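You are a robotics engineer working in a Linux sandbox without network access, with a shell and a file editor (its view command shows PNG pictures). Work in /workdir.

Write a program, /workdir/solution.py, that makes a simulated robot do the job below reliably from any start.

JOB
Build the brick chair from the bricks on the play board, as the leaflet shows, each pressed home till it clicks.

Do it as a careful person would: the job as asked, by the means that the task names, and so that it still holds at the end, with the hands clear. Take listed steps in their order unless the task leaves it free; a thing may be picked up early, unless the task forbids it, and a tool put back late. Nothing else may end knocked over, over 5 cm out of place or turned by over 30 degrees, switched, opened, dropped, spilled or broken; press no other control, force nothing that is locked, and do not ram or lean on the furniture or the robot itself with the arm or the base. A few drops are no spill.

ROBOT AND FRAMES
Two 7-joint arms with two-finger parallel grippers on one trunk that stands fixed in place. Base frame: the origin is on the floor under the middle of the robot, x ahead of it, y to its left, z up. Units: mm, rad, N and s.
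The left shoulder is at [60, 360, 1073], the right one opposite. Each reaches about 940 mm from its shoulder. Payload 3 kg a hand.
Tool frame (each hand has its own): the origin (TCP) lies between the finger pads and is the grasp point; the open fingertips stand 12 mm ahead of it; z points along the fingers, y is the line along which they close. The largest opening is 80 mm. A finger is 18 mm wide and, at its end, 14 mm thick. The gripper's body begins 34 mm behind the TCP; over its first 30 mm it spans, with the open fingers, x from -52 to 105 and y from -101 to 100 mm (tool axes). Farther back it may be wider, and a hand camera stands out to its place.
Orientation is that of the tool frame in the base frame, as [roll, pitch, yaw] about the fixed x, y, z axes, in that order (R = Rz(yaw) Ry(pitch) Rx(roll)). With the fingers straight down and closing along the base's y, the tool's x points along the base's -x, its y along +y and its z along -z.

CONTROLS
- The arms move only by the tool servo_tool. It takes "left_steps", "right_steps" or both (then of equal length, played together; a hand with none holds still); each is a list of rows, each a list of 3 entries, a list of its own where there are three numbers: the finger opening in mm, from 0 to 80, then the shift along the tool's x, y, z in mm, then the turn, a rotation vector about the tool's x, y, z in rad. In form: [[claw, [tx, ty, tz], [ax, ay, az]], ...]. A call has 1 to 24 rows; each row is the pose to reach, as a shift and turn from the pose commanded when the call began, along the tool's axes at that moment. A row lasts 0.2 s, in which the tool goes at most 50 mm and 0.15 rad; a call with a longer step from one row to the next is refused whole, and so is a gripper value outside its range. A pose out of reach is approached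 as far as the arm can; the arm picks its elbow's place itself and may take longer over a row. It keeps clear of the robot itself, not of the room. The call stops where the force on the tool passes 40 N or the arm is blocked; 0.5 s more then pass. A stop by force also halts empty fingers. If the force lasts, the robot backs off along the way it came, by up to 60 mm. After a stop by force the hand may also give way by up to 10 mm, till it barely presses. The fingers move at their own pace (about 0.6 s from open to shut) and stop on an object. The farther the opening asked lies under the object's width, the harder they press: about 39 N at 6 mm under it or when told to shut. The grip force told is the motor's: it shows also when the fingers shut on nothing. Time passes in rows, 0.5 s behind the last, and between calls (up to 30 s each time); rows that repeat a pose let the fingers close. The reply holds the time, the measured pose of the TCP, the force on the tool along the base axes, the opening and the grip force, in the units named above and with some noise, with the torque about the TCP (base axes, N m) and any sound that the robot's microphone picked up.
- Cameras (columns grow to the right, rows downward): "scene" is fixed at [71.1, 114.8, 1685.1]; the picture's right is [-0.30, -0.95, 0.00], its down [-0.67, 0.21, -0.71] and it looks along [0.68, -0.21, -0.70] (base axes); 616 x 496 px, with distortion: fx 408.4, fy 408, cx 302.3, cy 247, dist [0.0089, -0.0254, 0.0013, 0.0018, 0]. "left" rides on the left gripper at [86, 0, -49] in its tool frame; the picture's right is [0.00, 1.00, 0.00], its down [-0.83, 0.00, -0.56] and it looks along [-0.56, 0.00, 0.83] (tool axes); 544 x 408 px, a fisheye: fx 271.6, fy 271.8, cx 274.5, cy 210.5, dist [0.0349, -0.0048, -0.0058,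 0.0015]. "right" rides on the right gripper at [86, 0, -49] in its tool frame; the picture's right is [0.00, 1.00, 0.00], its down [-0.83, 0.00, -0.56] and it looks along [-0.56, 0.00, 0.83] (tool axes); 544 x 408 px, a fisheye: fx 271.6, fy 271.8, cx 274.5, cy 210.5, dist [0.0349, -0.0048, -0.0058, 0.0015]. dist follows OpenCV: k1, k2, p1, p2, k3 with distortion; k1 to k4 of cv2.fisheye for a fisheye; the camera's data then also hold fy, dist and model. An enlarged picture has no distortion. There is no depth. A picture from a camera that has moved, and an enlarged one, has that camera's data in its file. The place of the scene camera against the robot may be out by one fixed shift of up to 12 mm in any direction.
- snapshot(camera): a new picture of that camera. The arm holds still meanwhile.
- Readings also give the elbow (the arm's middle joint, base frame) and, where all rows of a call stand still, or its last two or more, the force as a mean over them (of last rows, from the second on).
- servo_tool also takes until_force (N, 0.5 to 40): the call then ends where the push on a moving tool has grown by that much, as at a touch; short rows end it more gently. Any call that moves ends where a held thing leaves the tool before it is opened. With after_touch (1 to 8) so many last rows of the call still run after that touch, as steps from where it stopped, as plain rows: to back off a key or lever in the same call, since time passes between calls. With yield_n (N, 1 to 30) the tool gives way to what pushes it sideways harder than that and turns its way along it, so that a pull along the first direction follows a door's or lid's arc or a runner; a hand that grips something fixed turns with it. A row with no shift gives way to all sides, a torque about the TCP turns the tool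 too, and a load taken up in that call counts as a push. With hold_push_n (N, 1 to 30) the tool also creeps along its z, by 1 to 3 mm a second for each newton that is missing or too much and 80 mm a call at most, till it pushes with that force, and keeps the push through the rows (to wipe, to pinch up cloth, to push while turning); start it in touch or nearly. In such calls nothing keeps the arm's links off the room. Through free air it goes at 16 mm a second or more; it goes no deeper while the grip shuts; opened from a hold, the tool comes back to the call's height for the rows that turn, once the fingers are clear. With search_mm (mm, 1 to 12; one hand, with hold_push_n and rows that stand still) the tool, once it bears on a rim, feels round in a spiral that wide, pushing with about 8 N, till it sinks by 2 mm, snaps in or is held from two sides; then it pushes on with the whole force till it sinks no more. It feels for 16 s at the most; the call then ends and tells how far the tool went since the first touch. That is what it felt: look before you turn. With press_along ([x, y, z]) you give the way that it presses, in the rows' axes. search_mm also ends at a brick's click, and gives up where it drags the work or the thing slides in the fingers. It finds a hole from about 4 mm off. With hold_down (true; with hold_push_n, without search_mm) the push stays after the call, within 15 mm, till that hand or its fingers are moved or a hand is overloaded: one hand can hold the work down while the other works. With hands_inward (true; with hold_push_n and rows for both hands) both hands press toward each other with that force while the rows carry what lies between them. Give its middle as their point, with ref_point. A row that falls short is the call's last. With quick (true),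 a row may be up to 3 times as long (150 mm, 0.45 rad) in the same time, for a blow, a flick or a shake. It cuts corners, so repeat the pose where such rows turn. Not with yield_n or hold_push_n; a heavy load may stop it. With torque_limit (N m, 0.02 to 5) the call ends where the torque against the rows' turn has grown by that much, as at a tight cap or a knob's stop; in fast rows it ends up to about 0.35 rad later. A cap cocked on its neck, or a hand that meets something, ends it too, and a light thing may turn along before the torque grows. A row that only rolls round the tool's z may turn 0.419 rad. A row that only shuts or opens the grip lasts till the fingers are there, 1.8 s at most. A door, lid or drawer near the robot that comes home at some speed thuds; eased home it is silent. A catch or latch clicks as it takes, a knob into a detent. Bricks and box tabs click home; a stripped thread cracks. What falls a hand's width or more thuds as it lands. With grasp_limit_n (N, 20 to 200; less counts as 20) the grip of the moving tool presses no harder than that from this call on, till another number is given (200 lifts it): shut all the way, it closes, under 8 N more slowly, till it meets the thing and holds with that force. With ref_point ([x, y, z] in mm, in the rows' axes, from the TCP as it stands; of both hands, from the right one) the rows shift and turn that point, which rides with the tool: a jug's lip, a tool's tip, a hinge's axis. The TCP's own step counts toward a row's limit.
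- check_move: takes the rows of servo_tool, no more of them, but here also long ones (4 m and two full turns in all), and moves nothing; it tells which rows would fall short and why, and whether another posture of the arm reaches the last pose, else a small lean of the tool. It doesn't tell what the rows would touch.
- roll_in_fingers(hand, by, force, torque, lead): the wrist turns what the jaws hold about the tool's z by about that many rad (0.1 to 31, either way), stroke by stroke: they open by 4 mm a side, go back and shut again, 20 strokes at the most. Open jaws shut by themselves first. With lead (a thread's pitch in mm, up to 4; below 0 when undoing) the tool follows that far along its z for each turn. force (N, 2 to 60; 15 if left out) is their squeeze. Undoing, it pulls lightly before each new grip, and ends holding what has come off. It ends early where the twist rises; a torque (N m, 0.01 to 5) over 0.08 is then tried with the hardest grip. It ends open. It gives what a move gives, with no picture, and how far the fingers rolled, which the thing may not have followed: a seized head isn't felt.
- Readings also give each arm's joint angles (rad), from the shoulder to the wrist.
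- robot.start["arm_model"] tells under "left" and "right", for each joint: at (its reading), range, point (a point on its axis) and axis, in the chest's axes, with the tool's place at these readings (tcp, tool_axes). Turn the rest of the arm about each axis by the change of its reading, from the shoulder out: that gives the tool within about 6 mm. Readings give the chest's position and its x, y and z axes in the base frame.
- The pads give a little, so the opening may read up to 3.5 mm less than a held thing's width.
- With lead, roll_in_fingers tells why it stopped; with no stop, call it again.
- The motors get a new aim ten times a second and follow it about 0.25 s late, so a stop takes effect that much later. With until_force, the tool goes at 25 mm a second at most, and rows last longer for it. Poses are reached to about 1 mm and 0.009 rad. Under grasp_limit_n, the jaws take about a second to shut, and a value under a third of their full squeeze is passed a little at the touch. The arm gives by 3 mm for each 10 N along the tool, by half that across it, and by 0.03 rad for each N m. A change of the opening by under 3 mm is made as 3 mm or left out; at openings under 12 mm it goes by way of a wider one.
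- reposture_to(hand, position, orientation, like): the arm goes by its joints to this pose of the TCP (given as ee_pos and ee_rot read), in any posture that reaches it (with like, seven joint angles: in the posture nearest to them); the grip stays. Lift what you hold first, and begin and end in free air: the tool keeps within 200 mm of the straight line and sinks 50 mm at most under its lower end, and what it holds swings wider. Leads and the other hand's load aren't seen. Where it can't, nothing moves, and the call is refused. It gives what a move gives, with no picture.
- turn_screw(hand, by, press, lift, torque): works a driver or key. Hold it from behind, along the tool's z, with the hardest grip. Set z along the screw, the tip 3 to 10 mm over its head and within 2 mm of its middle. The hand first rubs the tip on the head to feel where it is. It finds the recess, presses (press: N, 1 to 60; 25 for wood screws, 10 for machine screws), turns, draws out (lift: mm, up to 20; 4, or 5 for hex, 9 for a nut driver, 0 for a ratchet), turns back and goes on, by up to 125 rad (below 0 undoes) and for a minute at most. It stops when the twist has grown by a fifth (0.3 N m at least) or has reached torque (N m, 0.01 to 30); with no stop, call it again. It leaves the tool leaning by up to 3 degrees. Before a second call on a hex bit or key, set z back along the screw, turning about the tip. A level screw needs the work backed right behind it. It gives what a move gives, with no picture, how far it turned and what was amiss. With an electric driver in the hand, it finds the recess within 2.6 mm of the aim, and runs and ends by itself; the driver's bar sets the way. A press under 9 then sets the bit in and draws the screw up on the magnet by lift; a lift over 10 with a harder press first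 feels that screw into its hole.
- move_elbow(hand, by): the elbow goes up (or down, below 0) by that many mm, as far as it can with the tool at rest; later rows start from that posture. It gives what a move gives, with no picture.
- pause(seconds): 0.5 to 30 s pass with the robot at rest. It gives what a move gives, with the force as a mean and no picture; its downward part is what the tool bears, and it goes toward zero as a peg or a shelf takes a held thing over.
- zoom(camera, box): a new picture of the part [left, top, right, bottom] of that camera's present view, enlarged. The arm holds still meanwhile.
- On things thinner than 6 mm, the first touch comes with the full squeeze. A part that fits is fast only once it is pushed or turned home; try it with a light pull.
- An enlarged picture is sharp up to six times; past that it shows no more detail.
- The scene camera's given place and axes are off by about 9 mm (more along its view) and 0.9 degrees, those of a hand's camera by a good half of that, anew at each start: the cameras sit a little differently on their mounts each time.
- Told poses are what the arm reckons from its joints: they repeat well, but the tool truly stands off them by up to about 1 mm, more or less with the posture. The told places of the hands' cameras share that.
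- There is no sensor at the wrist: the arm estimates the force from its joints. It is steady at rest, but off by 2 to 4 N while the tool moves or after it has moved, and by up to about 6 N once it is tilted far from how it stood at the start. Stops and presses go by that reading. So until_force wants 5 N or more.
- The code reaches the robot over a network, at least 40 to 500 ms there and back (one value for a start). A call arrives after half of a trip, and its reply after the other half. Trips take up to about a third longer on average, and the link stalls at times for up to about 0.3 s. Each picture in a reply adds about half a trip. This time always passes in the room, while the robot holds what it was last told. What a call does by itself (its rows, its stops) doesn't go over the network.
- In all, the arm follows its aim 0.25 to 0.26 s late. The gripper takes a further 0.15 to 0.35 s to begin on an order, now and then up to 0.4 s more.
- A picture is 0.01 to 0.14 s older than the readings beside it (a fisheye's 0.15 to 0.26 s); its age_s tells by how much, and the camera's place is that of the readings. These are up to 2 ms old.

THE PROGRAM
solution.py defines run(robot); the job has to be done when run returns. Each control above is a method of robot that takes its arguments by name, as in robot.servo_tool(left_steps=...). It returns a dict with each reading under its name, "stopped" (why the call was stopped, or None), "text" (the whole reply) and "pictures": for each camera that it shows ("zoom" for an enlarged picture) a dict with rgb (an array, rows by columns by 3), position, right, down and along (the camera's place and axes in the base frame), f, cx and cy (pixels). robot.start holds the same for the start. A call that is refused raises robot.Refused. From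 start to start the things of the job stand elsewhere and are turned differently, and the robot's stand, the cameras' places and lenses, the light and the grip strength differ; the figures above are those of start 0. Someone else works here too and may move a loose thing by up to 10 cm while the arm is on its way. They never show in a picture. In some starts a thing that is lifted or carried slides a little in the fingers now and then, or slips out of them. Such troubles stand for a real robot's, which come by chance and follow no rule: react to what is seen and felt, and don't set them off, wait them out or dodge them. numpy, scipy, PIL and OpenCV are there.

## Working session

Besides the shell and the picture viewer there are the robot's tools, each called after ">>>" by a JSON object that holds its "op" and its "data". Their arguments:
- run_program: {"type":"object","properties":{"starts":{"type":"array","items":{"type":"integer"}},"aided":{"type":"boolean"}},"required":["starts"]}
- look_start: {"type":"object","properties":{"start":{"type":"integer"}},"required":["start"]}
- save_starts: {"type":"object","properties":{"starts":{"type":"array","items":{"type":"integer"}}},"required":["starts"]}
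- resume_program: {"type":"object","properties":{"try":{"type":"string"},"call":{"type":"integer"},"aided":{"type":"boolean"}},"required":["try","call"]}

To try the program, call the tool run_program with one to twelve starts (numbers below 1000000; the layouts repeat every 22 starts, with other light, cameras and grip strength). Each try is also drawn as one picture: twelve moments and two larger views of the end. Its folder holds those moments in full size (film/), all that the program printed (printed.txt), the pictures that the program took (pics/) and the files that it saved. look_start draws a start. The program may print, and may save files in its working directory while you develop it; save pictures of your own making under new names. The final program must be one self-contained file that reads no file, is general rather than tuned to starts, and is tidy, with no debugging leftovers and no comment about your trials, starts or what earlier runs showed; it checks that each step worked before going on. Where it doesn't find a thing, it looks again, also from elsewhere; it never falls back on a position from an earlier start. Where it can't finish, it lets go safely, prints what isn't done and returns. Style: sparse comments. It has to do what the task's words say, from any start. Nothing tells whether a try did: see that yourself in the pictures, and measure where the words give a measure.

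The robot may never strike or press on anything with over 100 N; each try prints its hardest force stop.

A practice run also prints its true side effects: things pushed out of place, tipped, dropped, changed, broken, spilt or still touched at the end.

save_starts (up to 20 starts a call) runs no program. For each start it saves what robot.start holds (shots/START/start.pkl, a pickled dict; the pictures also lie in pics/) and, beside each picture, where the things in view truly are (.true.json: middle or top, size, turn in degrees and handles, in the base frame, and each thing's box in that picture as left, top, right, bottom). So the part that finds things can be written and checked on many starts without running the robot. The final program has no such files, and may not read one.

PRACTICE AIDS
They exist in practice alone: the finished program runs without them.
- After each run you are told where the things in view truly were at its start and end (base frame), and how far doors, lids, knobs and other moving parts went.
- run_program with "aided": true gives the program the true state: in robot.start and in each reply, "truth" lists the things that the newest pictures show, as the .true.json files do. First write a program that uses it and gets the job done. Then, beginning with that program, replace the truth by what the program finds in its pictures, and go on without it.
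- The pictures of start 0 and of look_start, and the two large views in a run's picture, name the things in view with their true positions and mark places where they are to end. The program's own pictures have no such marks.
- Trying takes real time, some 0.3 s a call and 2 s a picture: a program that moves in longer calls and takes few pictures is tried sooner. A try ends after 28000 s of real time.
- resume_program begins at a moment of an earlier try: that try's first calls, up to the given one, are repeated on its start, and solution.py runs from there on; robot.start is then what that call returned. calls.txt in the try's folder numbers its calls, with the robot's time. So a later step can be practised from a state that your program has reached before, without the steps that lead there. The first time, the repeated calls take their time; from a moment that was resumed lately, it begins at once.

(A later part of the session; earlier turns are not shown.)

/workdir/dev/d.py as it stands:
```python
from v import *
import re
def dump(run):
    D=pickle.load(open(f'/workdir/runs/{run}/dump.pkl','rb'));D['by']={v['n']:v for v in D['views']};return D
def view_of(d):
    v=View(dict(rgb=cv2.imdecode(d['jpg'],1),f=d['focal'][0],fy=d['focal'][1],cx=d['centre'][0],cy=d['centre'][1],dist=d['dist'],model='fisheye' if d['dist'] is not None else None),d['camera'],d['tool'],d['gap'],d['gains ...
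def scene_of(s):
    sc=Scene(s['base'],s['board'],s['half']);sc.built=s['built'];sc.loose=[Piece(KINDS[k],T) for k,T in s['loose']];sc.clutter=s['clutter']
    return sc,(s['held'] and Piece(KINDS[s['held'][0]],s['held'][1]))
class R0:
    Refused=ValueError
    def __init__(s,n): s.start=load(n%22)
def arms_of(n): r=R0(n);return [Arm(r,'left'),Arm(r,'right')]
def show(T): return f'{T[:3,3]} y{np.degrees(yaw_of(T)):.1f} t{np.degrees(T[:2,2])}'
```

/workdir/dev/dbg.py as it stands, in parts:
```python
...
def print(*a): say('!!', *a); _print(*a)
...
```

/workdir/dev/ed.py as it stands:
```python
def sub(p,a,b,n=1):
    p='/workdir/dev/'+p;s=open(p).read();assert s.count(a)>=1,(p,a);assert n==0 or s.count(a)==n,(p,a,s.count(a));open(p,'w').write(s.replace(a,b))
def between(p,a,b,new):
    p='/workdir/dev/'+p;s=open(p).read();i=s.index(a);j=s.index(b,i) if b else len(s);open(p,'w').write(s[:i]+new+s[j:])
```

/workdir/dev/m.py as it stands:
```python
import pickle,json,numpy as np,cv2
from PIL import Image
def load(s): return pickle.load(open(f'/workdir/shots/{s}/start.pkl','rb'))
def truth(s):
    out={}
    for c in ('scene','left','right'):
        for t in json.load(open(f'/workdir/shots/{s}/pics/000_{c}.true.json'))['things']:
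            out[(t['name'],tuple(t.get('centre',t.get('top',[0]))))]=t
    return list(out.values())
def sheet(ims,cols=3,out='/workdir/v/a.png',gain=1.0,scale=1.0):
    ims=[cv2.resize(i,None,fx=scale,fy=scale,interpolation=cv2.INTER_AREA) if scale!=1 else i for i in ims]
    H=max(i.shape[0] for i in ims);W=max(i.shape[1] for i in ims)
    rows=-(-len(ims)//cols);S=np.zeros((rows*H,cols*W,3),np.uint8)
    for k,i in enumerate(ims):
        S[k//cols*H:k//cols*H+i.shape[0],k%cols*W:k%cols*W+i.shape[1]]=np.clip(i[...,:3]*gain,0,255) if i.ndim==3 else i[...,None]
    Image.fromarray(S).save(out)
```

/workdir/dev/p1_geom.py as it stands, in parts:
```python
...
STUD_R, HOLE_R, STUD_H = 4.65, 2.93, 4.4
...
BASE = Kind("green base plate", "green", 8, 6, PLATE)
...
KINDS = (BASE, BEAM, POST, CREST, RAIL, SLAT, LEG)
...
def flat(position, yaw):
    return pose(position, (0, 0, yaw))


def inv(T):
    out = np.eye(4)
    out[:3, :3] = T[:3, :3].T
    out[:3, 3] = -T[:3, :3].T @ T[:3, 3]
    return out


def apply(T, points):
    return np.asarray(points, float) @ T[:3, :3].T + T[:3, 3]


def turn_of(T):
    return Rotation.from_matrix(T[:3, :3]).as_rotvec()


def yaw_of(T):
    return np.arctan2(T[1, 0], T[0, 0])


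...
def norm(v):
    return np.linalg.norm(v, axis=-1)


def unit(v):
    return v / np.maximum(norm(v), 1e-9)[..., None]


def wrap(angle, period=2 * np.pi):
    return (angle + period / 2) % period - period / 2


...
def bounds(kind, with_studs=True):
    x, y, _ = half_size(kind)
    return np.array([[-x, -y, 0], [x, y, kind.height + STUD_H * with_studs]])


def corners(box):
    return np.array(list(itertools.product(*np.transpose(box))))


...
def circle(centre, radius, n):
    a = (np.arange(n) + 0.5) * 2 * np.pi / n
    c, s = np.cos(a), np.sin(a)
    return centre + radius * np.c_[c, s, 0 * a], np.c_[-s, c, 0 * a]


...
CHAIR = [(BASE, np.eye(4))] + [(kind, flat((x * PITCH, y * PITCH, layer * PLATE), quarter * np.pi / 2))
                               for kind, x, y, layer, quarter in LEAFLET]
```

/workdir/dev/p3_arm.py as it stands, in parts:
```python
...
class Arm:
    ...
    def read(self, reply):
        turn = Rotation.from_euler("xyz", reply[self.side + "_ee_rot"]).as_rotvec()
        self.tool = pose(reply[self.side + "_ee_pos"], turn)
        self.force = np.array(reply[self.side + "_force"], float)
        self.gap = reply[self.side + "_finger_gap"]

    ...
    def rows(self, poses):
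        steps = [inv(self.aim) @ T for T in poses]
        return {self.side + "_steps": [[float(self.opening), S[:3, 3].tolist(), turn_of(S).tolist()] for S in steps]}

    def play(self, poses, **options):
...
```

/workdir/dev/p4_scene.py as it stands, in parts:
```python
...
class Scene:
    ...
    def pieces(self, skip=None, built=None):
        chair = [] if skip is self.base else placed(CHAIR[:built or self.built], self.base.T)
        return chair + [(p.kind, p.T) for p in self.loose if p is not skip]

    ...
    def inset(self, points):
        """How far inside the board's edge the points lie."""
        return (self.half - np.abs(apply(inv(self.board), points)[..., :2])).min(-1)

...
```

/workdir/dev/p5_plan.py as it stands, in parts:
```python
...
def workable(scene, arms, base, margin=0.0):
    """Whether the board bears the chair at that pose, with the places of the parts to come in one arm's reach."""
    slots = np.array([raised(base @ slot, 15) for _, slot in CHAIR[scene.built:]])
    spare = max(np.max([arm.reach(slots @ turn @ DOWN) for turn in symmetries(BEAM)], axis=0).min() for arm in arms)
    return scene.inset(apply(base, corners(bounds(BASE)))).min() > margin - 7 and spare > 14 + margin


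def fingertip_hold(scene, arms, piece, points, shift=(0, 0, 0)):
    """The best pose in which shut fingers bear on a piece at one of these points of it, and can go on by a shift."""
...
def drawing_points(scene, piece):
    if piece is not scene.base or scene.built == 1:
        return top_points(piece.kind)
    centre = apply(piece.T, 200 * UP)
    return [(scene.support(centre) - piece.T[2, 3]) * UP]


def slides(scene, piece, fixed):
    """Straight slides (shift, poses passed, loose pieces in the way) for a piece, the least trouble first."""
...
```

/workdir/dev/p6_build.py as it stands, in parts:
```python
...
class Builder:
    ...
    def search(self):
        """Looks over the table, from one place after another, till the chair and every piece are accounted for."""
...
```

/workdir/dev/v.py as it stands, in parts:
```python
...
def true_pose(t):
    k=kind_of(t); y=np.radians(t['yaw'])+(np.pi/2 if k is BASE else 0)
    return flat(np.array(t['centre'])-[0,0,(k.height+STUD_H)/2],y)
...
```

```bash
cd /workdir/dev; cat > t16.py <<'E'
from d import *
import sys
R_=[]
for run in sys.argv[1:]:
    D=dump(run);L=open(f'/workdir/runs/{run}/log.txt').read().split('\n')
    n=0
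    for i,l in enumerate(L):
        m=re.search(r'fit #(\d+)',l)
        if m: n=int(m[1])
        if l.startswith('   AIM'):
            d=D['by'].get(n+1); 
            if d is None or not d['truth']: continue
            sc,held=scene_of(d['state']); 
            tr=[t for t in d['truth'] if 'base' in t['name']]
            if not tr: continue
            B=true_pose(tr[0]); H=d['tool']@held.T
            c=[t for t in d['truth'] if held.kind.colour in t['name']]
            if not c: continue
            t=min(c,key=lambda t:norm(np.array(t['centre'])-H[:3,3]))
            hc=apply(H,(0,0,(held.kind.height+STUD_H)/2))
            eh=hc-np.array(t['centre'])
            if abs(wrap(yaw_of(B)-yaw_of(sc.base.T)))>1: B=B@flat((0,0,0),np.pi)
            slot=CHAIR[sc.built][1]
            eb=(sc.base.T@slot)[:3,3]-(B@slot)[:3,3]
            R=d['tool'][:3,:3]
            aim=np.array(re.search(r'\[([^\]]*)\]',l)[1].split(),float)
            R_.append((held.kind.name,run,d['side'],(eb-eh)@R+aim,eh@R,eb@R,sc.built))
print(t)
for k in KINDS[1:]:
    r=[x for x in R_ if x[0]==k.name and not (x[1].endswith('t15') and x[6]==2)];a=np.array([x[3:6] for x in r]);print(k.name,len(r),*a.mean(0),a[:,0].std(0))
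E
export OMP_NUM_THREADS=1; python3 t16.py $(cd ../runs; ls -d 014_*); grep -n "true\|mount" /workdir/dev/m.py | head; ls /workdir/dev
```

```text
{'name': 'orange two-by-six brick', 'centre': [582.0, -158.0, 919.0], 'size': [96.0, 32.0, 23.0], 'yaw': 132.0, 'tilt': 0, 'foot_top_z': [907.0, 931.0]}
yellow 2x8 brick 18 [ 0.24  0.08 -0.24] [-2.39  0.18 -0.86] [-2.05  0.23 -1.1 ] [0.5  0.49 0.33]
yellow 2x2 brick 35 [ 0.64 -0.01 -0.43] [-2.87  0.03 -0.6 ] [-2.16 -0.02 -1.02] [0.43 0.44 0.34]
orange 2x6 brick 6 [ 0.48  0.07 -0.2 ] [-2.54  0.1  -0.73] [-1.98  0.15 -0.94] [0.58 0.44 0.33]
orange 2x6 plate 11 [ 0.1  -0.14 -0.24] [-2.29  0.17 -0.69] [-2.03 -0.01 -0.93] [0.33 0.54 0.24]
red 2x6 plate 18 [ 0.5  -0.1  -0.45] [-2.7   0.05 -0.79] [-2.15 -0.07 -1.23] [0.42 0.5  0.33]
brown 2x2 brick 42 [ 0.69 -0.03 -0.3 ] [-2.75  0.02 -0.65] [-2.01 -0.1  -0.94] [0.45 0.48 0.32]
7:        for t in json.load(open(f'/workdir/shots/{s}/pics/000_{c}.true.json'))['things']:
common.py
d.py
dbg.py
e2.py
e3.py
e4.py
e5.py
e6.py
ed.py
lib0.py
m.py
mk.sh
old_p5.txt
old_p6.txt
p1_geom.py
p2_vision.py
p3_arm.py
p4_scene.py
p5_plan.py
p6_build.py
ps.py
t1.py
t10.py
t11.py
t12.py
t13.py
t14.py
t15.py
t16.py
t2.py
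t3.py
t4.py
t5.py
t6.py
t7.py
t8.py
t9.py
v.py
```

```bash
cd /workdir/runs; for s in 1 3 5 6 7 8 13 15 16 18 19 21; do echo "== $s"; grep -n '^!!' 014_start$s/log.txt | cut -c1-130; done; grep -n "built 13" 014_start16/log.txt | head -5
```

```text
== 1
70:!! Trying again: the chair is not where it was seen
80:!! Trying again: the chair is not where it was seen
90:!! Trying again: the chair is not where it was seen
100:!! Trying again: the chair is not where it was seen
110:!! Trying again: the chair is not where it was seen
120:!! Trying again: the chair is not where it was seen
130:!! Trying again: the chair is not where it was seen
140:!! Not done, as the chair is not where it was seen. Still to go on: brown 2x2 brick, brown 2x2 brick, brown 2x2 brick, brown 2
== 3
362:!! Trying again: the right hand finds no free way
380:!! Trying again: the right hand finds no free way
398:!! Trying again: the right hand finds no free way
635:!! Trying again: the yellow 2x2 brick lies less handy than it seemed
666:!! Trying again: the right hand finds no free way
735:!! The chair is built.
== 5
554:!! The chair is built.
== 6
299:!! Trying again: no yellow 2x8 brick is to be seen
552:!! Trying again: there is no free spot for the yellow 2x2 brick
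554:!! Trying again: there is no free spot for the yellow 2x2 brick
556:!! Trying again: there is no free spot for the yellow 2x2 brick
558:!! Trying again: there is no free spot for the yellow 2x2 brick
560:!! Trying again: there is no free spot for the yellow 2x2 brick
562:!! Trying again: there is no free spot for the yellow 2x2 brick
564:!! Trying again: there is no free spot for the yellow 2x2 brick
566:!! Not done, as there is no free spot for the yellow 2x2 brick. Still to go on: yellow 2x2 brick, yellow 2x2 brick, orange 2x6
== 7
172:!! Trying again: the brown 2x2 brick lies less handy than it seemed
187:!! Trying again: the right hand finds no free way
201:!! Trying again: the right hand finds no free way
204:!! Trying again: the brown 2x2 brick cannot be moved
207:!! Trying again: the brown 2x2 brick cannot be moved
221:!! Trying again: the right hand finds no free way
235:!! Trying again: the right hand finds no free way
238:!! Not done, as the brown 2x2 brick cannot be moved. Still to go on: brown 2x2 brick, yellow 2x8 brick, yellow 2x8 brick, red 
== 8
553:!! The chair is built.
== 13
58:!! Trying again: the green base plate cannot be moved
60:!! Trying again: the green base plate cannot be moved
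62:!! Trying again: the green base plate cannot be moved
64:!! Trying again: the green base plate cannot be moved
66:!! Trying again: the green base plate cannot be moved
68:!! Trying again: the green base plate cannot be moved
70:!! Trying again: the green base plate cannot be moved
72:!! Not done, as the green base plate cannot be moved. Still to go on: brown 2x2 brick, brown 2x2 brick, brown 2x2 brick, brown 
== 15
651:!! Trying again: the left hand finds no free way
663:!! Trying again: the left hand finds no free way
790:!! Trying again: the red 2x6 plate lies less handy than it seemed
1072:!! Trying again: the left hand finds no free way
1137:!! Trying again: the left hand finds no free way
1149:!! Trying again: the left hand finds no free way
1188:!! Trying again: the yellow 2x2 brick lies less handy than it seemed
1290:!! The chair is built.
== 16
189:!! Trying again: the yellow 2x8 brick is not where it was seen
521:!! Trying again: the right hand finds no free way
546:!! Trying again: the yellow 2x2 brick is no longer between the fingers
598:!! Trying again: the chair is not where it was seen
646:!! Trying again: the chair is not to be seen
690:!! Trying again: the chair is not to be seen
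738:!! Trying again: the chair is not to be seen
786:!! Trying again: the chair is not to be seen
834:!! Not done, as the chair is not to be seen. Still to go on: yellow 2x2 brick, orange 2x6 brick
== 18
438:!! Trying again: the yellow 2x8 brick is no longer between the fingers
453:!! Trying again: the yellow 2x8 brick is no longer between the fingers
775:!! Trying again: the left hand finds no free way
803:!! Trying again: the fingers did not get round the yellow 2x2 brick
819:!! Trying again: the left hand finds no free way
834:!! Trying again: the fingers did not get round the yellow 2x2 brick
842:!! Trying again: the yellow 2x2 brick cannot be moved
860:!! Trying again: the left hand finds no free way
870:!! Trying again: the fingers did not get round the yellow 2x2 brick
893:!! Not done, as the left hand finds no free way. Still to go on: yellow 2x2 brick, orange 2x6 brick
== 19
505:!! Trying again: the fingers did not get round the orange 2x6 plate
682:!! The chair is built.
== 21
132:!! Trying again: the left hand finds no free way
145:!! Trying again: the right hand finds no free way
301:!! Trying again: the right hand finds no free way
600:!! The chair is built.
503:> clear_away [built 13, cpu 52] yellow 2x2 brick [ 890.06 -155.03  784.16] y72.1 t[ 12.39 -11.99]
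504:> pick [built 13, cpu 52] G(yellow 2x2 brick [ 890.06 -155.03  784.16] y72.1 t[ 12.39 -11.99] right cost 39 open 47 direct False lean [  1.48 -20.2 ] spare 10)  
522:> clear_away [built 13, cpu 53] yellow 2x2 brick [ 883.55 -151.46  786.18] y71.2 t[ 12.34 -11.82]
523:> pick [built 13, cpu 53] G(yellow 2x2 brick [ 883.55 -151.46  786.18] y71.2 t[ 12.34 -11.82] right cost 37 open 47 direct False lean [  0.84 -20.08] spare 15)  
531:> lay_down [built 13, cpu 53]
```

```bash
cd /workdir/runs; sed -n '503,522p' 014_start16/log.txt | cut -c1-260; echo; sed -n '116,146p' 014_start21/log.txt | cut -c1-200
```

```text
> clear_away [built 13, cpu 52] yellow 2x2 brick [ 890.06 -155.03  784.16] y72.1 t[ 12.39 -11.99]
> pick [built 13, cpu 52] G(yellow 2x2 brick [ 890.06 -155.03  784.16] y72.1 t[ 12.39 -11.99] right cost 39 open 47 direct False lean [  1.48 -20.2 ] spare 10)  
    #540 l servo t724.2 [ 331.   482.4 1176.1] F[-0.1  0.8 -2.2] g35.8 rows 19 err [ 1.1  2.4 -1.9] 4 tw 0.36 j7 0.11    
    #542 r servo t730.1 [ 845.9 -182.8  876.4] F[-0.3 -2.7  2.2] g50.1 rows 24 err [-1.38  0.65 -1.75] 6 tw 1.59 j7 -2.43    
    #543 r servo t731.5 [ 889.2 -158.4  851.4] F[ 0.  -2.4  0.3] g50.1 rows 3 err [-1.14  0.37 -1.71] 6    
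   fit #545 locate yellow 2x2 brick+0 w10 s=0.93 [ 883.55 -151.46  786.18] y71.2 t[ 12.34 -11.82] d[-6.51  3.58  2.03]
    #546 r check tNone [ 889.2 -158.3  851.8] F[ 0.3 -2.8  1.9] g50.1     right hand would fall short: row 14 (row 14: joint 7 at its end (1 is at the shoulder); short by 5.0 mm and 1.641 rad; another posture of the arm reaches the last pose)
    #547 r check tNone [ 889.2 -158.3  851.8] F[ 0.3 -2.8  1.9] g50.1     right hand would fall short: row 14, 15 (row 14: joint 7 at its end (1 is at the shoulder); short by 2.0 mm and 1.623 rad; another posture of the arm reaches the last pose)
    #548 r check tNone [ 889.2 -158.3  851.8] F[ 0.3 -2.8  1.9] g50.1     right hand would fall short: row 14, 15 (row 14: joint 7 at its end (1 is at the shoulder); short by 1.0 mm and 1.641 rad; another posture of the arm reaches the last pose)
    #549 r check tNone [ 889.2 -158.3  851.8] F[ 0.3 -2.8  1.9] g50.1     right hand would fall short: row 15, 16 (row 15: joint 7 at its end (1 is at the shoulder); short by 10.0 mm and 1.641 rad; another posture of the arm reaches the last pose)
    #550 r check tNone [ 889.2 -158.3  851.8] F[ 0.3 -2.8  1.9] g50.1     right hand would fall short: row 15, 16, 17 (row 15: joint 7 at its end (1 is at the shoulder); short by 0.0 mm and 1.693 rad; another posture of the arm reaches the last pose)
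    #551 r check tNone [ 889.2 -158.3  851.8] F[ 0.3 -2.8  1.9] g50.1     right hand would fall short: row 16, 17, 18, 19 (row 16: joint 7 at its end (1 is at the shoulder); short by 1.0 mm and 1.745 rad; another posture of the arm reaches the last pose)
    #552 r check tNone [ 889.2 -158.3  851.8] F[ 0.3 -2.8  1.9] g50.1     right hand would fall short: row 17, 18, 19, 20, 21 (row 17: joint 7 at its end (1 is at the shoulder); short by 1.0 mm and 1.78 rad; another posture of the arm reaches the last pose)
    #553 r check tNone [ 889.2 -158.3  851.8] F[ 0.3 -2.8  1.9] g50.1     right hand would fall short: row 19, 20 (row 19: joint 7 at its end (1 is at the shoulder); short by 19.0 mm and 1.553 rad; another posture of the arm reaches the last pose)
    #554 r check tNone [ 889.2 -158.3  851.8] F[ 0.3 -2.8  1.9] g50.1     right hand would fall short: row 20, 21 (row 20: joint 7 at its end (1 is at the shoulder); short by 13.0 mm and 1.606 rad; another posture of the arm reaches the last pose)
    #555 r check tNone [ 889.2 -158.3  851.8] F[ 0.3 -2.8  1.9] g50.1     right hand would fall short: row 20, 21, 22 (row 20: joint 7 at its end (1 is at the shoulder); short by 19.0 mm and 1.606 rad; another posture of the arm reaches the last pose)
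    #556 r check tNone [ 889.2 -158.3  851.8] F[ 0.3 -2.8  1.9] g50.1     right hand would fall short: row 14, 15, 16 (row 14: joint 7 at its end (1 is at the shoulder); short by 29.0 mm and 1.588 rad; another posture of the arm reaches the last pose)
    #557 r check tNone [ 889.2 -158.3  851.8] F[ 0.3 -2.8  1.9] g50.1     right hand would fall short: row 15, 16, 17 (row 15: joint 7 at its end (1 is at the shoulder); short by 23.0 mm and 1.641 rad; another posture of the arm reaches the last pose)
!! Trying again: the right hand finds no free way
> clear_away [built 13, cpu 53] yellow 2x2 brick [ 883.55 -151.46  786.18] y71.2 t[ 12.34 -11.82]

    #133 r servo t169.2 [ 329.7 -479.7 1178.3] F[0.1 0.2 0.2] g35.9 rows 14 err [-0.3  0.3  0.2] 6 tw -0.37 j7 -0.41    
    #135 l servo t174.2 [815.2  34.7 858.8] F[-0.7 -0.9 -1.5] g55.9 rows 20 err [-0.05 -2.45  2.06] 6 tw 1.68 j7 1.15    
   fit #137 locate brown 2x2 brick+0 w10 s=0.86 [816.49  35.82 789.76] y10.4 t[-0.08  0.07] d[-0.23 -0.97  1.84]
    #138 l check tNone [815.3  35.7 858.8] F[-0.2 -1.1 -1.2] g55.9     left hand would fall short: row 15, 16, 17 (row 15: joint 7 at its end (1 is at the shoulder); short by 0.0 mm and 1.379 rad; ano
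    #139 l check tNone [815.3  35.7 858.8] F[-0.2 -1.1 -1.2] g55.9     left hand would fall short: row 15, 16, 17 (row 15: joint 7 at its end (1 is at the shoulder); short by 0.0 mm and 1.379 rad; ano
    #140 l check tNone [815.3  35.7 858.8] F[-0.2 -1.1 -1.2] g55.9     left hand would fall short: row 16, 17, 18 (row 16: joint 7 at its end (1 is at the shoulder); short by 0.0 mm and 1.274 rad; ano
    #141 l check tNone [815.3  35.7 858.8] F[-0.2 -1.1 -1.2] g55.9     left hand would fall short: row 16, 17, 18, 19 (row 16: joint 7 at its end (1 is at the shoulder); short by 0.0 mm and 1.396 rad;
    #142 l check tNone [815.3  35.7 858.8] F[-0.2 -1.1 -1.2] g55.9     left hand would fall short: row 17, 18, 19, 20, 21 (row 17: joint 7 at its end (1 is at the shoulder); short by 2.0 mm and 1.431 
    #143 l check tNone [815.3  35.7 858.8] F[-0.2 -1.1 -1.2] g55.9     left hand would fall short: row 18, 19, 20, 21, 22, 23 (row 18: the arm is stretched; short by 3.0 mm and 5.219 rad; another post
    #144 l check tNone [815.3  35.7 858.8] F[-0.2 -1.1 -1.2] g55.9     left hand would fall short: row 18, 19, 20 (row 18: joint 7 at its end (1 is at the shoulder); short by 5.0 mm and 1.361 rad; ano
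    #145 l check tNone [815.3  35.7 858.8] F[-0.2 -1.1 -1.2] g55.9     left hand would fall short: row 18, 19, 20 (row 18: joint 7 at its end (1 is at the shoulder); short by 5.0 mm and 1.292 rad; ano
    #146 l check tNone [815.3  35.7 858.8] F[-0.2 -1.1 -1.2] g55.9     left hand would fall short: row 19, 20, 21 (row 19: joint 7 at its end (1 is at the shoulder); short by 5.0 mm and 1.292 rad; ano
    #147 l check tNone [815.3  35.7 858.8] F[-0.2 -1.1 -1.2] g55.9     left hand would fall short: row 19, 20, 21, 22 (row 19: joint 7 at its end (1 is at the shoulder); short by 5.0 mm and 1.379 rad;
    #148 l check tNone [815.3  35.7 858.8] F[-0.2 -1.1 -1.2] g55.9     left hand would fall short: row 20, 21, 22, 23 (row 20: joint 7 at its end (1 is at the shoulder); short by 5.0 mm and 1.326 rad;
    #149 l check tNone [815.3  35.7 858.8] F[-0.2 -1.1 -1.2] g55.9     left hand would fall short: row 14, 15, 16, 17 (row 14: joint 7 at its end (1 is at the shoulder); short by 8.0 mm and 1.414 rad;
    #150 l check tNone [815.3  35.7 858.8] F[-0.2 -1.1 -1.2] g55.9     left hand would fall short: row 15, 16, 17, 18 (row 15: joint 7 at its end (1 is at the shoulder); short by 8.0 mm and 1.309 rad;
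!! Trying again: the left hand finds no free way
> clear_away [built 3, cpu 27] brown 2x2 brick [816.49  35.82 789.76] y10.4 t[-0.08  0.07]
> pick [built 3, cpu 27] G(brown 2x2 brick [816.49  35.82 789.76] y10.4 t[-0.08  0.07] right cost 35 open 46 direct False lean [  4.57 -25.44] spare 25)  
    #152 l servo t188.8 [ 331.7  481.2 1179.9] F[ 1.1 -1.2 -1.2] g45.9 rows 20 err [1.7 1.2 1.8] 5 tw 0.36 j7 -0.62    
    #153 r check tNone [ 329.7 -479.7 1178.3] F[0.1 0.2 0.2] g35.9     right hand would fall short: row 16 (row 16: the arm is stretched; short by 35.0 mm and 3.997 rad; another posture of the arm rea
    #154 r check tNone [ 329.7 -479.7 1178.3] F[0.1 0.2 0.2] g35.9     right hand would fall short: row 16 (row 16: the arm is stretched; short by 38.0 mm and 4.992 rad; another posture of the arm rea
    #155 r check tNone [ 329.7 -479.7 1178.3] F[0.1 0.2 0.2] g35.9     right hand would fall short: row 16 (row 16: the arm is stretched; short by 36.0 mm and 4.625 rad; another posture of the arm rea
    #156 r check tNone [ 329.7 -479.7 1178.3] F[0.1 0.2 0.2] g35.9     right hand would fall short: row 17 (row 17: the arm is stretched; short by 36.0 mm and 4.974 rad; another posture of the arm rea
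    #157 r check tNone [ 329.7 -479.7 1178.3] F[0.1 0.2 0.2] g35.9     right hand would fall short: row 17 (row 17: the arm is stretched; short by 33.0 mm and 4.712 rad; another posture of the arm rea
    #158 r check tNone [ 329.7 -479.7 1178.3] F[0.1 0.2 0.2] g35.9     right hand would fall short: row 14 (row 14: the arm is stretched; short by 29.0 mm and 4.939 rad; another posture of the arm rea
    #159 r check tNone [ 329.7 -479.7 1178.3] F[0.1 0.2 0.2] g35.9     right hand would fall short: row 14 (row 14: the arm is stretched; short by 29.0 mm and 5.079 rad; another posture of the arm rea
    #160 r check tNone [ 329.7 -479.7 1178.3] F[0.1 0.2 0.2] g35.9     right hand would fall short: row 15 (row 15: the arm is stretched; short by 39.0 mm and 5.236 rad; another posture of the arm rea
    #161 r check tNone [ 329.7 -479.7 1178.3] F[0.1 0.2 0.2] g35.9     right hand would fall short: row 15 (row 15: the arm is stretched; short by 26.0 mm and 5.027 rad; another posture of the arm rea
!! Trying again: the right hand finds no free way
> clear_away [built 3, cpu 30] brown 2x2 brick [816.49  35.82 789.76] y10.4 t[-0.08  0.07]
```

```bash
cd /workdir/dev; python3 - <<'E'
from ed import *
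sub('p3_arm.py','''        steps = [inv(self.aim) @ T for T in poses]
        return {self.side + "_steps": [[float(self.opening), S[:3, 3].tolist(), turn_of(S).tolist()] for S in steps]}
''','''        rows, turn = [], np.zeros(3)
        for step in inv(self.aim) @ np.array(poses):
            short_way = turn_of(step)
            turn = short_way - 2 * np.pi * unit(short_way) * (norm(short_way - turn) > np.pi)
            rows.append([float(self.opening), step[:3, 3].tolist(), turn.tolist()])
        return {self.side + "_steps": rows}
''')
E
cd ../runs; sed -n '160,207p' 014_start7/log.txt | cut -c1-230 | grep -v "#18[6-9] r check\|#19[0-4] r check"; ls 014_start7
```

```text
    #190 r servo t223.2 [710.6  26.1 841.4] F[-0.2 -0.1 -0.5] g30.7 rows 8 err [0.   0.95 0.11] 6 tw 0.78 j7 -1.36    
   fit #192 measure_held yellow 2x8 brick+0 w4 s=0.80 [711.04  26.33 822.63] y120.2 t[-0.04 -0.12] d[ 0.01  0.   -0.04]
    #193 r servo t225.9 [710.7  25.3 821.6] F[ 0.4 -0.5 -1.1] g30.7 rows 3 err [0.08 0.15 0.27] 5    
    #194 r servo t227.9 [710.9  25.8 807. ] F[-1.   1.   3.3] g30.7 rows 7 err [0.28 0.65 2.17] 5 tw 0.78 j7 -1.34 {'until_force': 6}   
    #195 r servo t229.4 [710.8  25.8 806.9] F[-0.3  1.1 -1.1] g40.6 rows 1 err [0.18 0.65 2.07] 5    
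    #196 r servo t231.0 [710.9  25.6 857.4] F[-0.2  1.2 -1.7] g40.6 rows 5 err [ 0.1 -0.2  0.5] 0    
   fit #198 locate yellow 2x8 brick+0 w10 s=0.83 [711.79  26.24 788.6 ] y120.2 t[-0.29 -0.05] d[1.3  1.04 0.95]
> clear_away [built 4, cpu 32] brown 2x2 brick [767.01 165.65 786.02] y49.8 t[12.91 14.17]
> pick [built 4, cpu 33] G(brown 2x2 brick [767.01 165.65 786.02] y49.8 t[12.91 14.17] left cost 66 open 50 direct False lean [ -3.6  -15.02] spare 119)  
    #200 r servo t239.4 [ 330.4 -481.3 1176.1] F[ 0.1  1.8 -1.9] g40.6 rows 19 err [ 0.3 -1.4 -2.1] 5 tw -0.36 j7 -0.52    
    #202 l servo t243.8 [767.2 169.5 855.1] F[-0.6  2.   2.4] g49.6 rows 17 err [-0.23 -0.36  0.41] 1 tw 2.02 j7 1.47    
   fit #204 locate brown 2x2 brick+0 w10 s=0.79 [768.26 167.76 786.3 ] y49.0 t[13.02 15.34] d[1.25 2.11 0.28]
!! Trying again: the brown 2x2 brick lies less handy than it seemed
> clear_away [built 4, cpu 36] brown 2x2 brick [768.26 167.76 786.3 ] y49.0 t[13.02 15.34]
> slide [built 4, cpu 37] brown 2x2 brick [768.26 167.76 786.3 ] y49.0 t[13.02 15.34]  
    #206 l servo t255.3 [ 330.1  479.7 1178.8] F[ 0.   2.4 -0.1] g49.6 rows 17 err [-0.  -0.4  0.6] 4 tw 0.37 j7 -0.42    
    #207 r check tNone [ 330.4 -481.3 1176.1] F[ 0.1  1.8 -1.9] g40.6     right hand would fall short: row 16, 17 (row 16: joint 7 at its end (1 is at the shoulder); short by 8.0 mm and 0.89 rad; another posture of the arm reaches
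    #208 r check tNone [ 330.4 -481.3 1176.1] F[ 0.1  1.8 -1.9] g40.6     right hand would fall short: row 16 (row 16: the arm is stretched; short by 35.0 mm and 4.294 rad; another posture of the arm reaches the last pose)
    #209 r check tNone [ 330.4 -481.3 1176.1] F[ 0.1  1.8 -1.9] g40.6     right hand would fall short: row 16, 17, 18, 19, 20, 21, 22 (row 16: the arm is stretched; short by 33.0 mm and 4.032 rad; another posture of the arm reache
    #210 r check tNone [ 330.4 -481.3 1176.1] F[ 0.1  1.8 -1.9] g40.6     right hand would fall short: row 16, 17, 18, 19, 20, 21, 22 (row 16: the arm is stretched; short by 32.0 mm and 4.102 rad; another posture of the arm reache
    #211 r check tNone [ 330.4 -481.3 1176.1] F[ 0.1  1.8 -1.9] g40.6     right hand would fall short: row 17 (row 17: the arm is stretched; short by 33.0 mm and 4.416 rad; another posture of the arm reaches the last pose)
    #212 r check tNone [ 330.4 -481.3 1176.1] F[ 0.1  1.8 -1.9] g40.6     right hand would fall short: row 12 (row 12: the arm is stretched; short by 47.0 mm and 4.189 rad; another posture of the arm reaches the last pose)
    #213 r check tNone [ 330.4 -481.3 1176.1] F[ 0.1  1.8 -1.9] g40.6     right hand would fall short: row 15 (row 15: the arm is stretched; short by 32.0 mm and 4.8 rad; another posture of the arm reaches the last pose)
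    #214 r check tNone [ 330.4 -481.3 1176.1] F[ 0.1  1.8 -1.9] g40.6     right hand would fall short: row 14 (row 14: the arm is stretched; short by 29.0 mm and 4.643 rad; another posture of the arm reaches the last pose)
    #215 r check tNone [ 330.4 -481.3 1176.1] F[ 0.1  1.8 -1.9] g40.6     right hand would fall short: row 14 (row 14: the arm is stretched; short by 29.0 mm and 4.66 rad; another posture of the arm reaches the last pose)
    #216 r check tNone [ 330.4 -481.3 1176.1] F[ 0.1  1.8 -1.9] g40.6     right hand would fall short: row 15 (row 15: the arm is stretched; short by 29.0 mm and 4.8 rad; another posture of the arm reaches the last pose)
    #217 r check tNone [ 330.4 -481.3 1176.1] F[ 0.1  1.8 -1.9] g40.6     right hand would fall short: row 15 (row 15: the arm is stretched; short by 27.0 mm and 5.009 rad; another posture of the arm reaches the last pose)
!! Trying again: the right hand finds no free way
> clear_away [built 4, cpu 41] brown 2x2 brick [768.26 167.76 786.3 ] y49.0 t[13.02 15.34]
> slide [built 4, cpu 42] brown 2x2 brick [768.26 167.76 786.3 ] y49.0 t[13.02 15.34]  
    #218 r check tNone [ 330.4 -481.3 1176.1] F[ 0.1  1.8 -1.9] g40.6     right hand would fall short: row 16, 17, 18, 19 (row 16: joint 7 at its end (1 is at the shoulder); short by 5.0 mm and 0.663 rad; another posture of the ar
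    #219 r check tNone [ 330.4 -481.3 1176.1] F[ 0.1  1.8 -1.9] g40.6     right hand would fall short: row 16, 17, 18, 19, 20, 21, 22, 23 (row 16: joint 7 at its end (1 is at the shoulder); short by 6.0 mm and 0.873 rad; another p
    #220 r check tNone [ 330.4 -481.3 1176.1] F[ 0.1  1.8 -1.9] g40.6     right hand would fall short: row 16, 17, 18, 19, 20, 21, 22, 23, 24 (row 16: joint 7 at its end (1 is at the shoulder); short by 6.0 mm and 0.96 rad; anothe
    #221 r check tNone [ 330.4 -481.3 1176.1] F[ 0.1  1.8 -1.9] g40.6     right hand would fall short: row 11, 12, 13, 14, 15, 16 (row 11: joint 7 at its end (1 is at the shoulder); short by 9.0 mm and 0.908 rad; another posture o
    #222 r check tNone [ 330.4 -481.3 1176.1] F[ 0.1  1.8 -1.9] g40.6     right hand would fall short: row 12, 13, 14, 15, 16, 17 (row 12: the arm is stretched; short by 32.0 mm and 3.089 rad; another posture of the arm reaches th
    #223 r check tNone [ 330.4 -481.3 1176.1] F[ 0.1  1.8 -1.9] g40.6     right hand would fall short: row 12, 13, 14, 15, 16, 17, 18 (row 12: the arm is stretched; short by 33.0 mm and 3.229 rad; another posture of the arm reache
    #224 r check tNone [ 330.4 -481.3 1176.1] F[ 0.1  1.8 -1.9] g40.6     right hand would fall short: row 14, 15, 16, 17, 18, 19 (row 14: the arm is stretched; short by 24.0 mm and 3.979 rad; another posture of the arm reaches th
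    #225 r check tNone [ 330.4 -481.3 1176.1] F[ 0.1  1.8 -1.9] g40.6     right hand would fall short: row 14, 15, 16, 17, 18, 19 (row 14: the arm is stretched; short by 24.0 mm and 4.189 rad; another posture of the arm reaches th
    #226 r check tNone [ 330.4 -481.3 1176.1] F[ 0.1  1.8 -1.9] g40.6     right hand would fall short: row 15, 16, 17, 18, 19, 20 (row 15: the arm is stretched; short by 23.0 mm and 4.259 rad; another posture of the arm reaches th
    #227 r check tNone [ 330.4 -481.3 1176.1] F[ 0.1  1.8 -1.9] g40.6     right hand would fall short: row 15 (row 15: the arm is stretched; short by 23.0 mm and 4.468 rad; another posture of the arm reaches the last pose)
    #228 r check tNone [ 330.4 -481.3 1176.1] F[ 0.1  1.8 -1.9] g40.6     right hand would fall short: row 15 (row 15: the arm is stretched; short by 24.0 mm and 4.643 rad; another posture of the arm reaches the last pose)
!! Trying again: the right hand finds no free way
> clear_away [built 4, cpu 46] brown 2x2 brick [768.26 167.76 786.3 ] y49.0 t[13.02 15.34]
> slide [built 4, cpu 48] brown 2x2 brick [768.26 167.76 786.3 ] y49.0 t[13.02 15.34]  
!! Trying again: the brown 2x2 brick cannot be moved
> clear_away [built 4, cpu 49] brown 2x2 brick [768.26 167.76 786.3 ] y49.0 t[13.02 15.34]
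> slide [built 4, cpu 51] brown 2x2 brick [768.26 167.76 786.3 ] y49.0 t[13.02 15.34]  
!! Trying again: the brown 2x2 brick cannot be moved
calls.txt
dump.pkl
film
film.png
log.txt
pics
printed.txt
solution.py
```

```bash
cd /workdir/dev; cat m.py; cat > t17.py <<'E'
from d import *
ims=[]
for run,n in (('014_start7',204),('014_start13',999),('014_start6',9999),('014_start18',9999)):
    D=dump(run);fs=sorted(glob.glob(f'/workdir/runs/{run}/film/*'));print(fs[-3:]);
    for f in fs[-2:]: ims.append(np.array(Image.open(f).convert('RGB')))
print([i.shape for i in ims])
E
python3 t17.py; ls ../runs/014_start7/film
```

```text
import pickle,json,numpy as np,cv2
from PIL import Image
def load(s): return pickle.load(open(f'/workdir/shots/{s}/start.pkl','rb'))
def truth(s):
    out={}
    for c in ('scene','left','right'):
        for t in json.load(open(f'/workdir/shots/{s}/pics/000_{c}.true.json'))['things']:
            out[(t['name'],tuple(t.get('centre',t.get('top',[0]))))]=t
    return list(out.values())
def sheet(ims,cols=3,out='/workdir/v/a.png',gain=1.0,scale=1.0):
    ims=[cv2.resize(i,None,fx=scale,fy=scale,interpolation=cv2.INTER_AREA) if scale!=1 else i for i in ims]
    H=max(i.shape[0] for i in ims);W=max(i.shape[1] for i in ims)
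    rows=-(-len(ims)//cols);S=np.zeros((rows*H,cols*W,3),np.uint8)
    for k,i in enumerate(ims):
        S[k//cols*H:k//cols*H+i.shape[0],k%cols*W:k%cols*W+i.shape[1]]=np.clip(i[...,:3]*gain,0,255) if i.ndim==3 else i[...,None]
    Image.fromarray(S).save(out)
['/workdir/runs/014_start7/film/09_206s.png', '/workdir/runs/014_start7/film/10_244s.png', '/workdir/runs/014_start7/film/11_289s.png']
['/workdir/runs/014_start13/film/09_85s.png', '/workdir/runs/014_start13/film/10_90s.png', '/workdir/runs/014_start13/film/11_102s.png']
['/workdir/runs/014_start6/film/09_610s.png', '/workdir/runs/014_start6/film/10_676s.png', '/workdir/runs/014_start6/film/11_764s.png']
['/workdir/runs/014_start18/film/09_866s.png', '/workdir/runs/014_start18/film/10_1012s.png', '/workdir/runs/014_start18/film/11_1167s.png']
[(400, 640, 3), (400, 640, 3), (400, 640, 3), (400, 640, 3), (400, 640, 3), (400, 640, 3), (400, 640, 3), (400, 640, 3)]
00_0s.png
01_19s.png
02_37s.png
03_62s.png
04_79s.png
05_97s.png
06_115s.png
07_135s.png
08_164s.png
09_206s.png
10_244s.png
11_289s.png
```

```bash
cd /workdir/dev; cat > t17.py <<'E'
from d import *
def top(sc,held=None,tools=(),size=520,span=800,c=(620,0)):
    im=np.full((size,size,3),60,np.uint8);k=size/span
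    px=lambda p:np.int32(np.c_[size/2-(p[:,1]-c[1])*k,size/2-(p[:,0]-c[0])*k])
    h=sc.half;cv2.fillConvexPoly(im,px(apply(sc.board,[(-h[0],-h[1],0),(h[0],-h[1],0),(h[0],h[1],0),(-h[0],h[1],0)])),(220,220,220))
    for p,z in zip(px(sc.clutter),sc.clutter[:,2]): cv2.circle(im,tuple(map(int,p)),1,(0,min(255,int(z-780)),255),-1)
    C=dict(green=(0,150,0),yellow=(230,200,0),orange=(255,120,0),red=(220,0,0),brown=(110,60,20))
    for kind,T in sorted(sc.pieces(),key=lambda p:p[1][2,3]):
        P=cv2.convexHull(px(apply(T,corners(bounds(kind,False)))));cv2.fillConvexPoly(im,P,C[kind.colour]);cv2.polylines(im,[P],True,(0,0,0))
    for T in tools:
        cv2.polylines(im,[px(apply(T,[(0,-20,0),(0,20,0),(0,0,0),(40,0,0)]))],False,(255,0,255))
    return im
if __name__=='__main__':
    ims=[]
    for run in sys.argv[1:]:
        D=dump(run);sc,held=scene_of(D['state']);ims.append(top(sc))
        ims.append(np.array(Image.open(sorted(glob.glob(f'/workdir/runs/{run}/film/*'))[-1]).convert('RGB')))
    sheet(ims,4 if len(ims)>4 else 2,scale=0.8)
E
python3 t17.py 014_start7 014_start13 014_start6 014_start18
```

```text
(no output)
```

View /workdir/v/a.png

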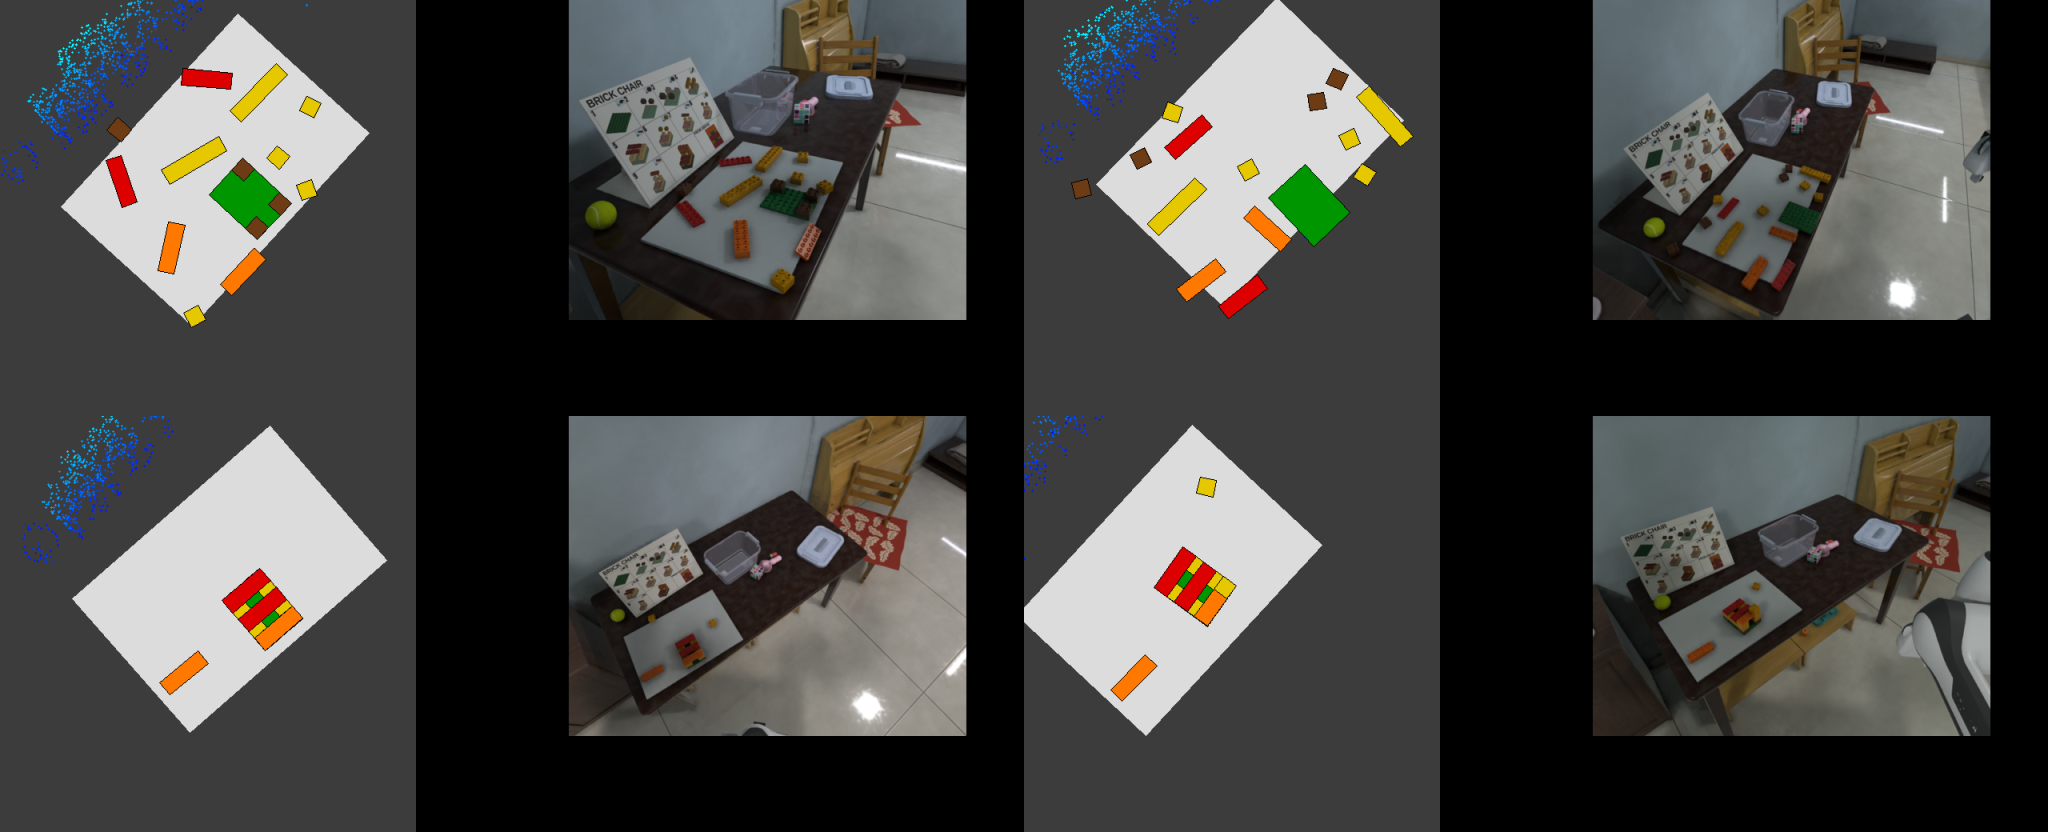

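```bash
cd /workdir/dev; export OMP_NUM_THREADS=1; cat > t18.py <<'E'
from d import *
D=dump('014_start13');sc,held=scene_of(D['state']);arms=arms_of(13)
print(show(sc.base.T),show(sc.board),sc.half,sc.inset(apply(sc.base.T,corners(bounds(BASE)))))
print([t for t in truth(13) if 'base' in t['name']])
pts=drawing_points(sc,sc.base);print(fingertip_hold(sc,arms,sc.base,pts))
S=slides(sc,sc.base,[]);print(len(S))
for shift,swept,bl in S[:200]:
    if workable(sc,arms,swept[-1][1],12): print(shift,len(bl))
E
python3 t18.py | head -40; sed -n '525,552p' ../runs/014_start6/log.txt | cut -c1-230
```

```text
[ 625.   -149.11  788.85] y43.3 t[0.34 0.19] [727.27 -35.33 788.4 ] y136.0 t[0. 0.] [249.55 169.64] [-49.21 -49.14 -44.69 -44.62  78.2   78.27  82.72  82.79]
[{'name': 'green base plate', 'centre': [624.0, -148.0, 794.0], 'size': [96.0, 128.0, 11.0], 'yaw': 133.0, 'tilt': 0, 'foot_top_z': [789.0, 800.0], 'box': [302, 109, 408, 217]}]
Grasp(cost=np.float64(0.03715567631972259), arm=<v.Arm object at 0x7f5d12c80cd0>, piece=Piece(kind=Kind(name='green base plate', colour='green', nx=8, ny=6, height=6.4), T=array([[   0.73,   -0.69,    0.01,  625.  ],
       [   0.69,    0.73,    0.  , -149.11],
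       [  -0.01,    0.  ,    1.  ,  788.85],
       [   0.  ,    0.  ,    0.  ,    1.  ]])), tool=array([[  -0.29,   -0.96,    0.  ,  625.06],
       [  -0.96,    0.29,    0.  , -149.08],
       [  -0.  ,    0.  ,   -1.  ,  811.45],
       [   0.  ,    0.  ,    0.  ,    1.  ]]), opening=0, direct=False)
0
    #603 l servo t715.0 [ 610.6 -136.9  869.8] F[-0.7  0.1  3.8] g30.8 rows 2 err [ 0.12 -0.27  0.63] 5 REL [-0.09  0.33  3.88] rot [-1. -1. -1.]    
    #604 l servo t716.1 [ 610.9 -136.8  872.7] F[-1.4  0.6  0. ] g30.8 rows 2 err [ 0.42 -0.17 -0.97] 6 REL [-0.16  0.04  6.78] rot [-1.  3. -1.]    
    #605 l servo t717.1 [ 610.7 -136.8  869.1] F[ 0.4 -0.9  3.1] g30.8 rows 2 err [ 0.22 -0.17  0.21] 6 REL [-0.03  0.19  3.18] rot [-1.  3. -1.]    
    #606 l servo t718.2 [ 610.8 -136.3  869.1] F[-1.   0.5  8. ] g30.8 rows 2 err [0.32 0.33 2.21] 8 REL [ 0.29 -0.21  3.18] rot [-1.  3. -3.]    
    #607 l servo t719.2 [ 610.8 -136.4  869. ] F[-2.2  1.  11.5] g30.8 rows 2 err [0.32 0.23 4.11] 7 REL [ 0.19 -0.14  3.08] rot [-1.  1. -3.]    
    #608 l servo t720.3 [ 611.1 -136.6  868.9] F[-2.9  1.6 14.9] g30.8 rows 2 err [0.62 0.03 6.01] 7 REL [-0.16 -0.24  2.98] rot [-1.  1. -3.]    
    #609 l servo t721.3 [ 611.2 -136.6  868.8] F[-2.8  0.3 16.3] g30.8 rows 2 err [0.72 0.03 7.91] 7 REL [-0.24 -0.32  2.88] rot [-1.  0. -3.]    
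    #610 l servo t722.4 [ 611.2 -136.8  868.6] F[-4.   1.2 19.6] g30.8 rows 2 err [ 0.72 -0.17  9.71] 7 REL [-0.39 -0.16  2.68] rot [ 1.  0. -3.]    
    #611 l servo t723.4 [ 611.5 -136.9  865.6] F[-4.   0.8 19.8] g30.8 rows 2 err [ 1.02 -0.27  8.71] 6 REL [-0.7  -0.35 -0.32] rot [-1. -3. -2.]  click  
PRESS 11 -0.3 16
> finish_part [built 11, cpu 67] 
    #612 l servo t724.5 [ 611.6 -137.   865.7] F[-1.  -0.5  5.9] g30.8 rows 2 err [ 0.1 -0.1  0.1] 0    
    #613 l servo t725.7 [ 611.7 -136.9  864.6] F[ 0.5 -0.1  4.2] g35.6 rows 1 err [ 0.2  0.  -1. ] 0    
    #614 l servo t727.4 [ 611.9 -136.6  913.6] F[-0.6  0.8 -1.1] g35.6 rows 5 err [ 0.2  0.3 -1. ] 0    
   fit #616 locate green base plate+11 w10 s=0.72 [ 647.78 -104.64  789.51] y40.7 t[ 0.26 -0.33] d[ 0.11  0.97 -0.18]
   fit #616 astray orange 2x6 plate+0 w4 s=0.78 [ 611.66 -136.28  853.63] y130.7 t[ 0.41 -0.34] d[-0.05  0.06  0.13]
ASTRAY 11 0.3
> clear_away [built 12, cpu 68] yellow 2x2 brick [779.69 146.71 785.19] y24.3 t[15.85 13.07]
> pick [built 12, cpu 68] G(yellow 2x2 brick [779.69 146.71 785.19] y24.3 t[15.85 13.07] left cost 32 open 47 direct False lean [  1.73 -14.72] spare 95)  
    #618 l servo t733.8 [780.8 150.7 853.6] F[0.7 1.  1.3] g49.6 rows 14 err [-0.61  0.69 -0.54] 4 tw 1.54 j7 0.28    
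   fit #620 locate yellow 2x2 brick+0 w10 s=0.61 [780.73 144.94 790.3 ] y29.2 t[18.7  13.89] d[ 1.04 -1.76  5.11]
    #622 l servo t736.8 [782.9 148.  839. ] F[0.6 0.7 1.6] g45.6 rows 3 err [-0.79 -0.07 -0.12] 6    
    #623 l servo t739.0 [783.7 148.4 809.4] F[-0.1  1.5  3.1] g45.6 rows 8 err [0.01 0.33 0.28] 5 tw 1.61 j7 0.41 {'until_force': 9}   
    #624 l servo t740.8 [783.9 148.3 809.7] F[0.3 1.2 5. ] g31.2 rows 1 err [0.21 0.23 0.58] 5    
    #625 l servo t742.2 [783.6 148.  849.9] F[1.4 1.  0.8] g30.8 rows 4 err [-0.3 -0.3  0.2] 3    
   fit #627 measure_held yellow 2x2 brick+0 w4 s=0.71 [786.03 147.38 825.66] y29.4 t[20.22 14.02] d[ 5.25  2.86 -4.49]
> lay_down [built 12, cpu 68]
!! Trying again: there is no free spot for the yellow 2x2 brick
```

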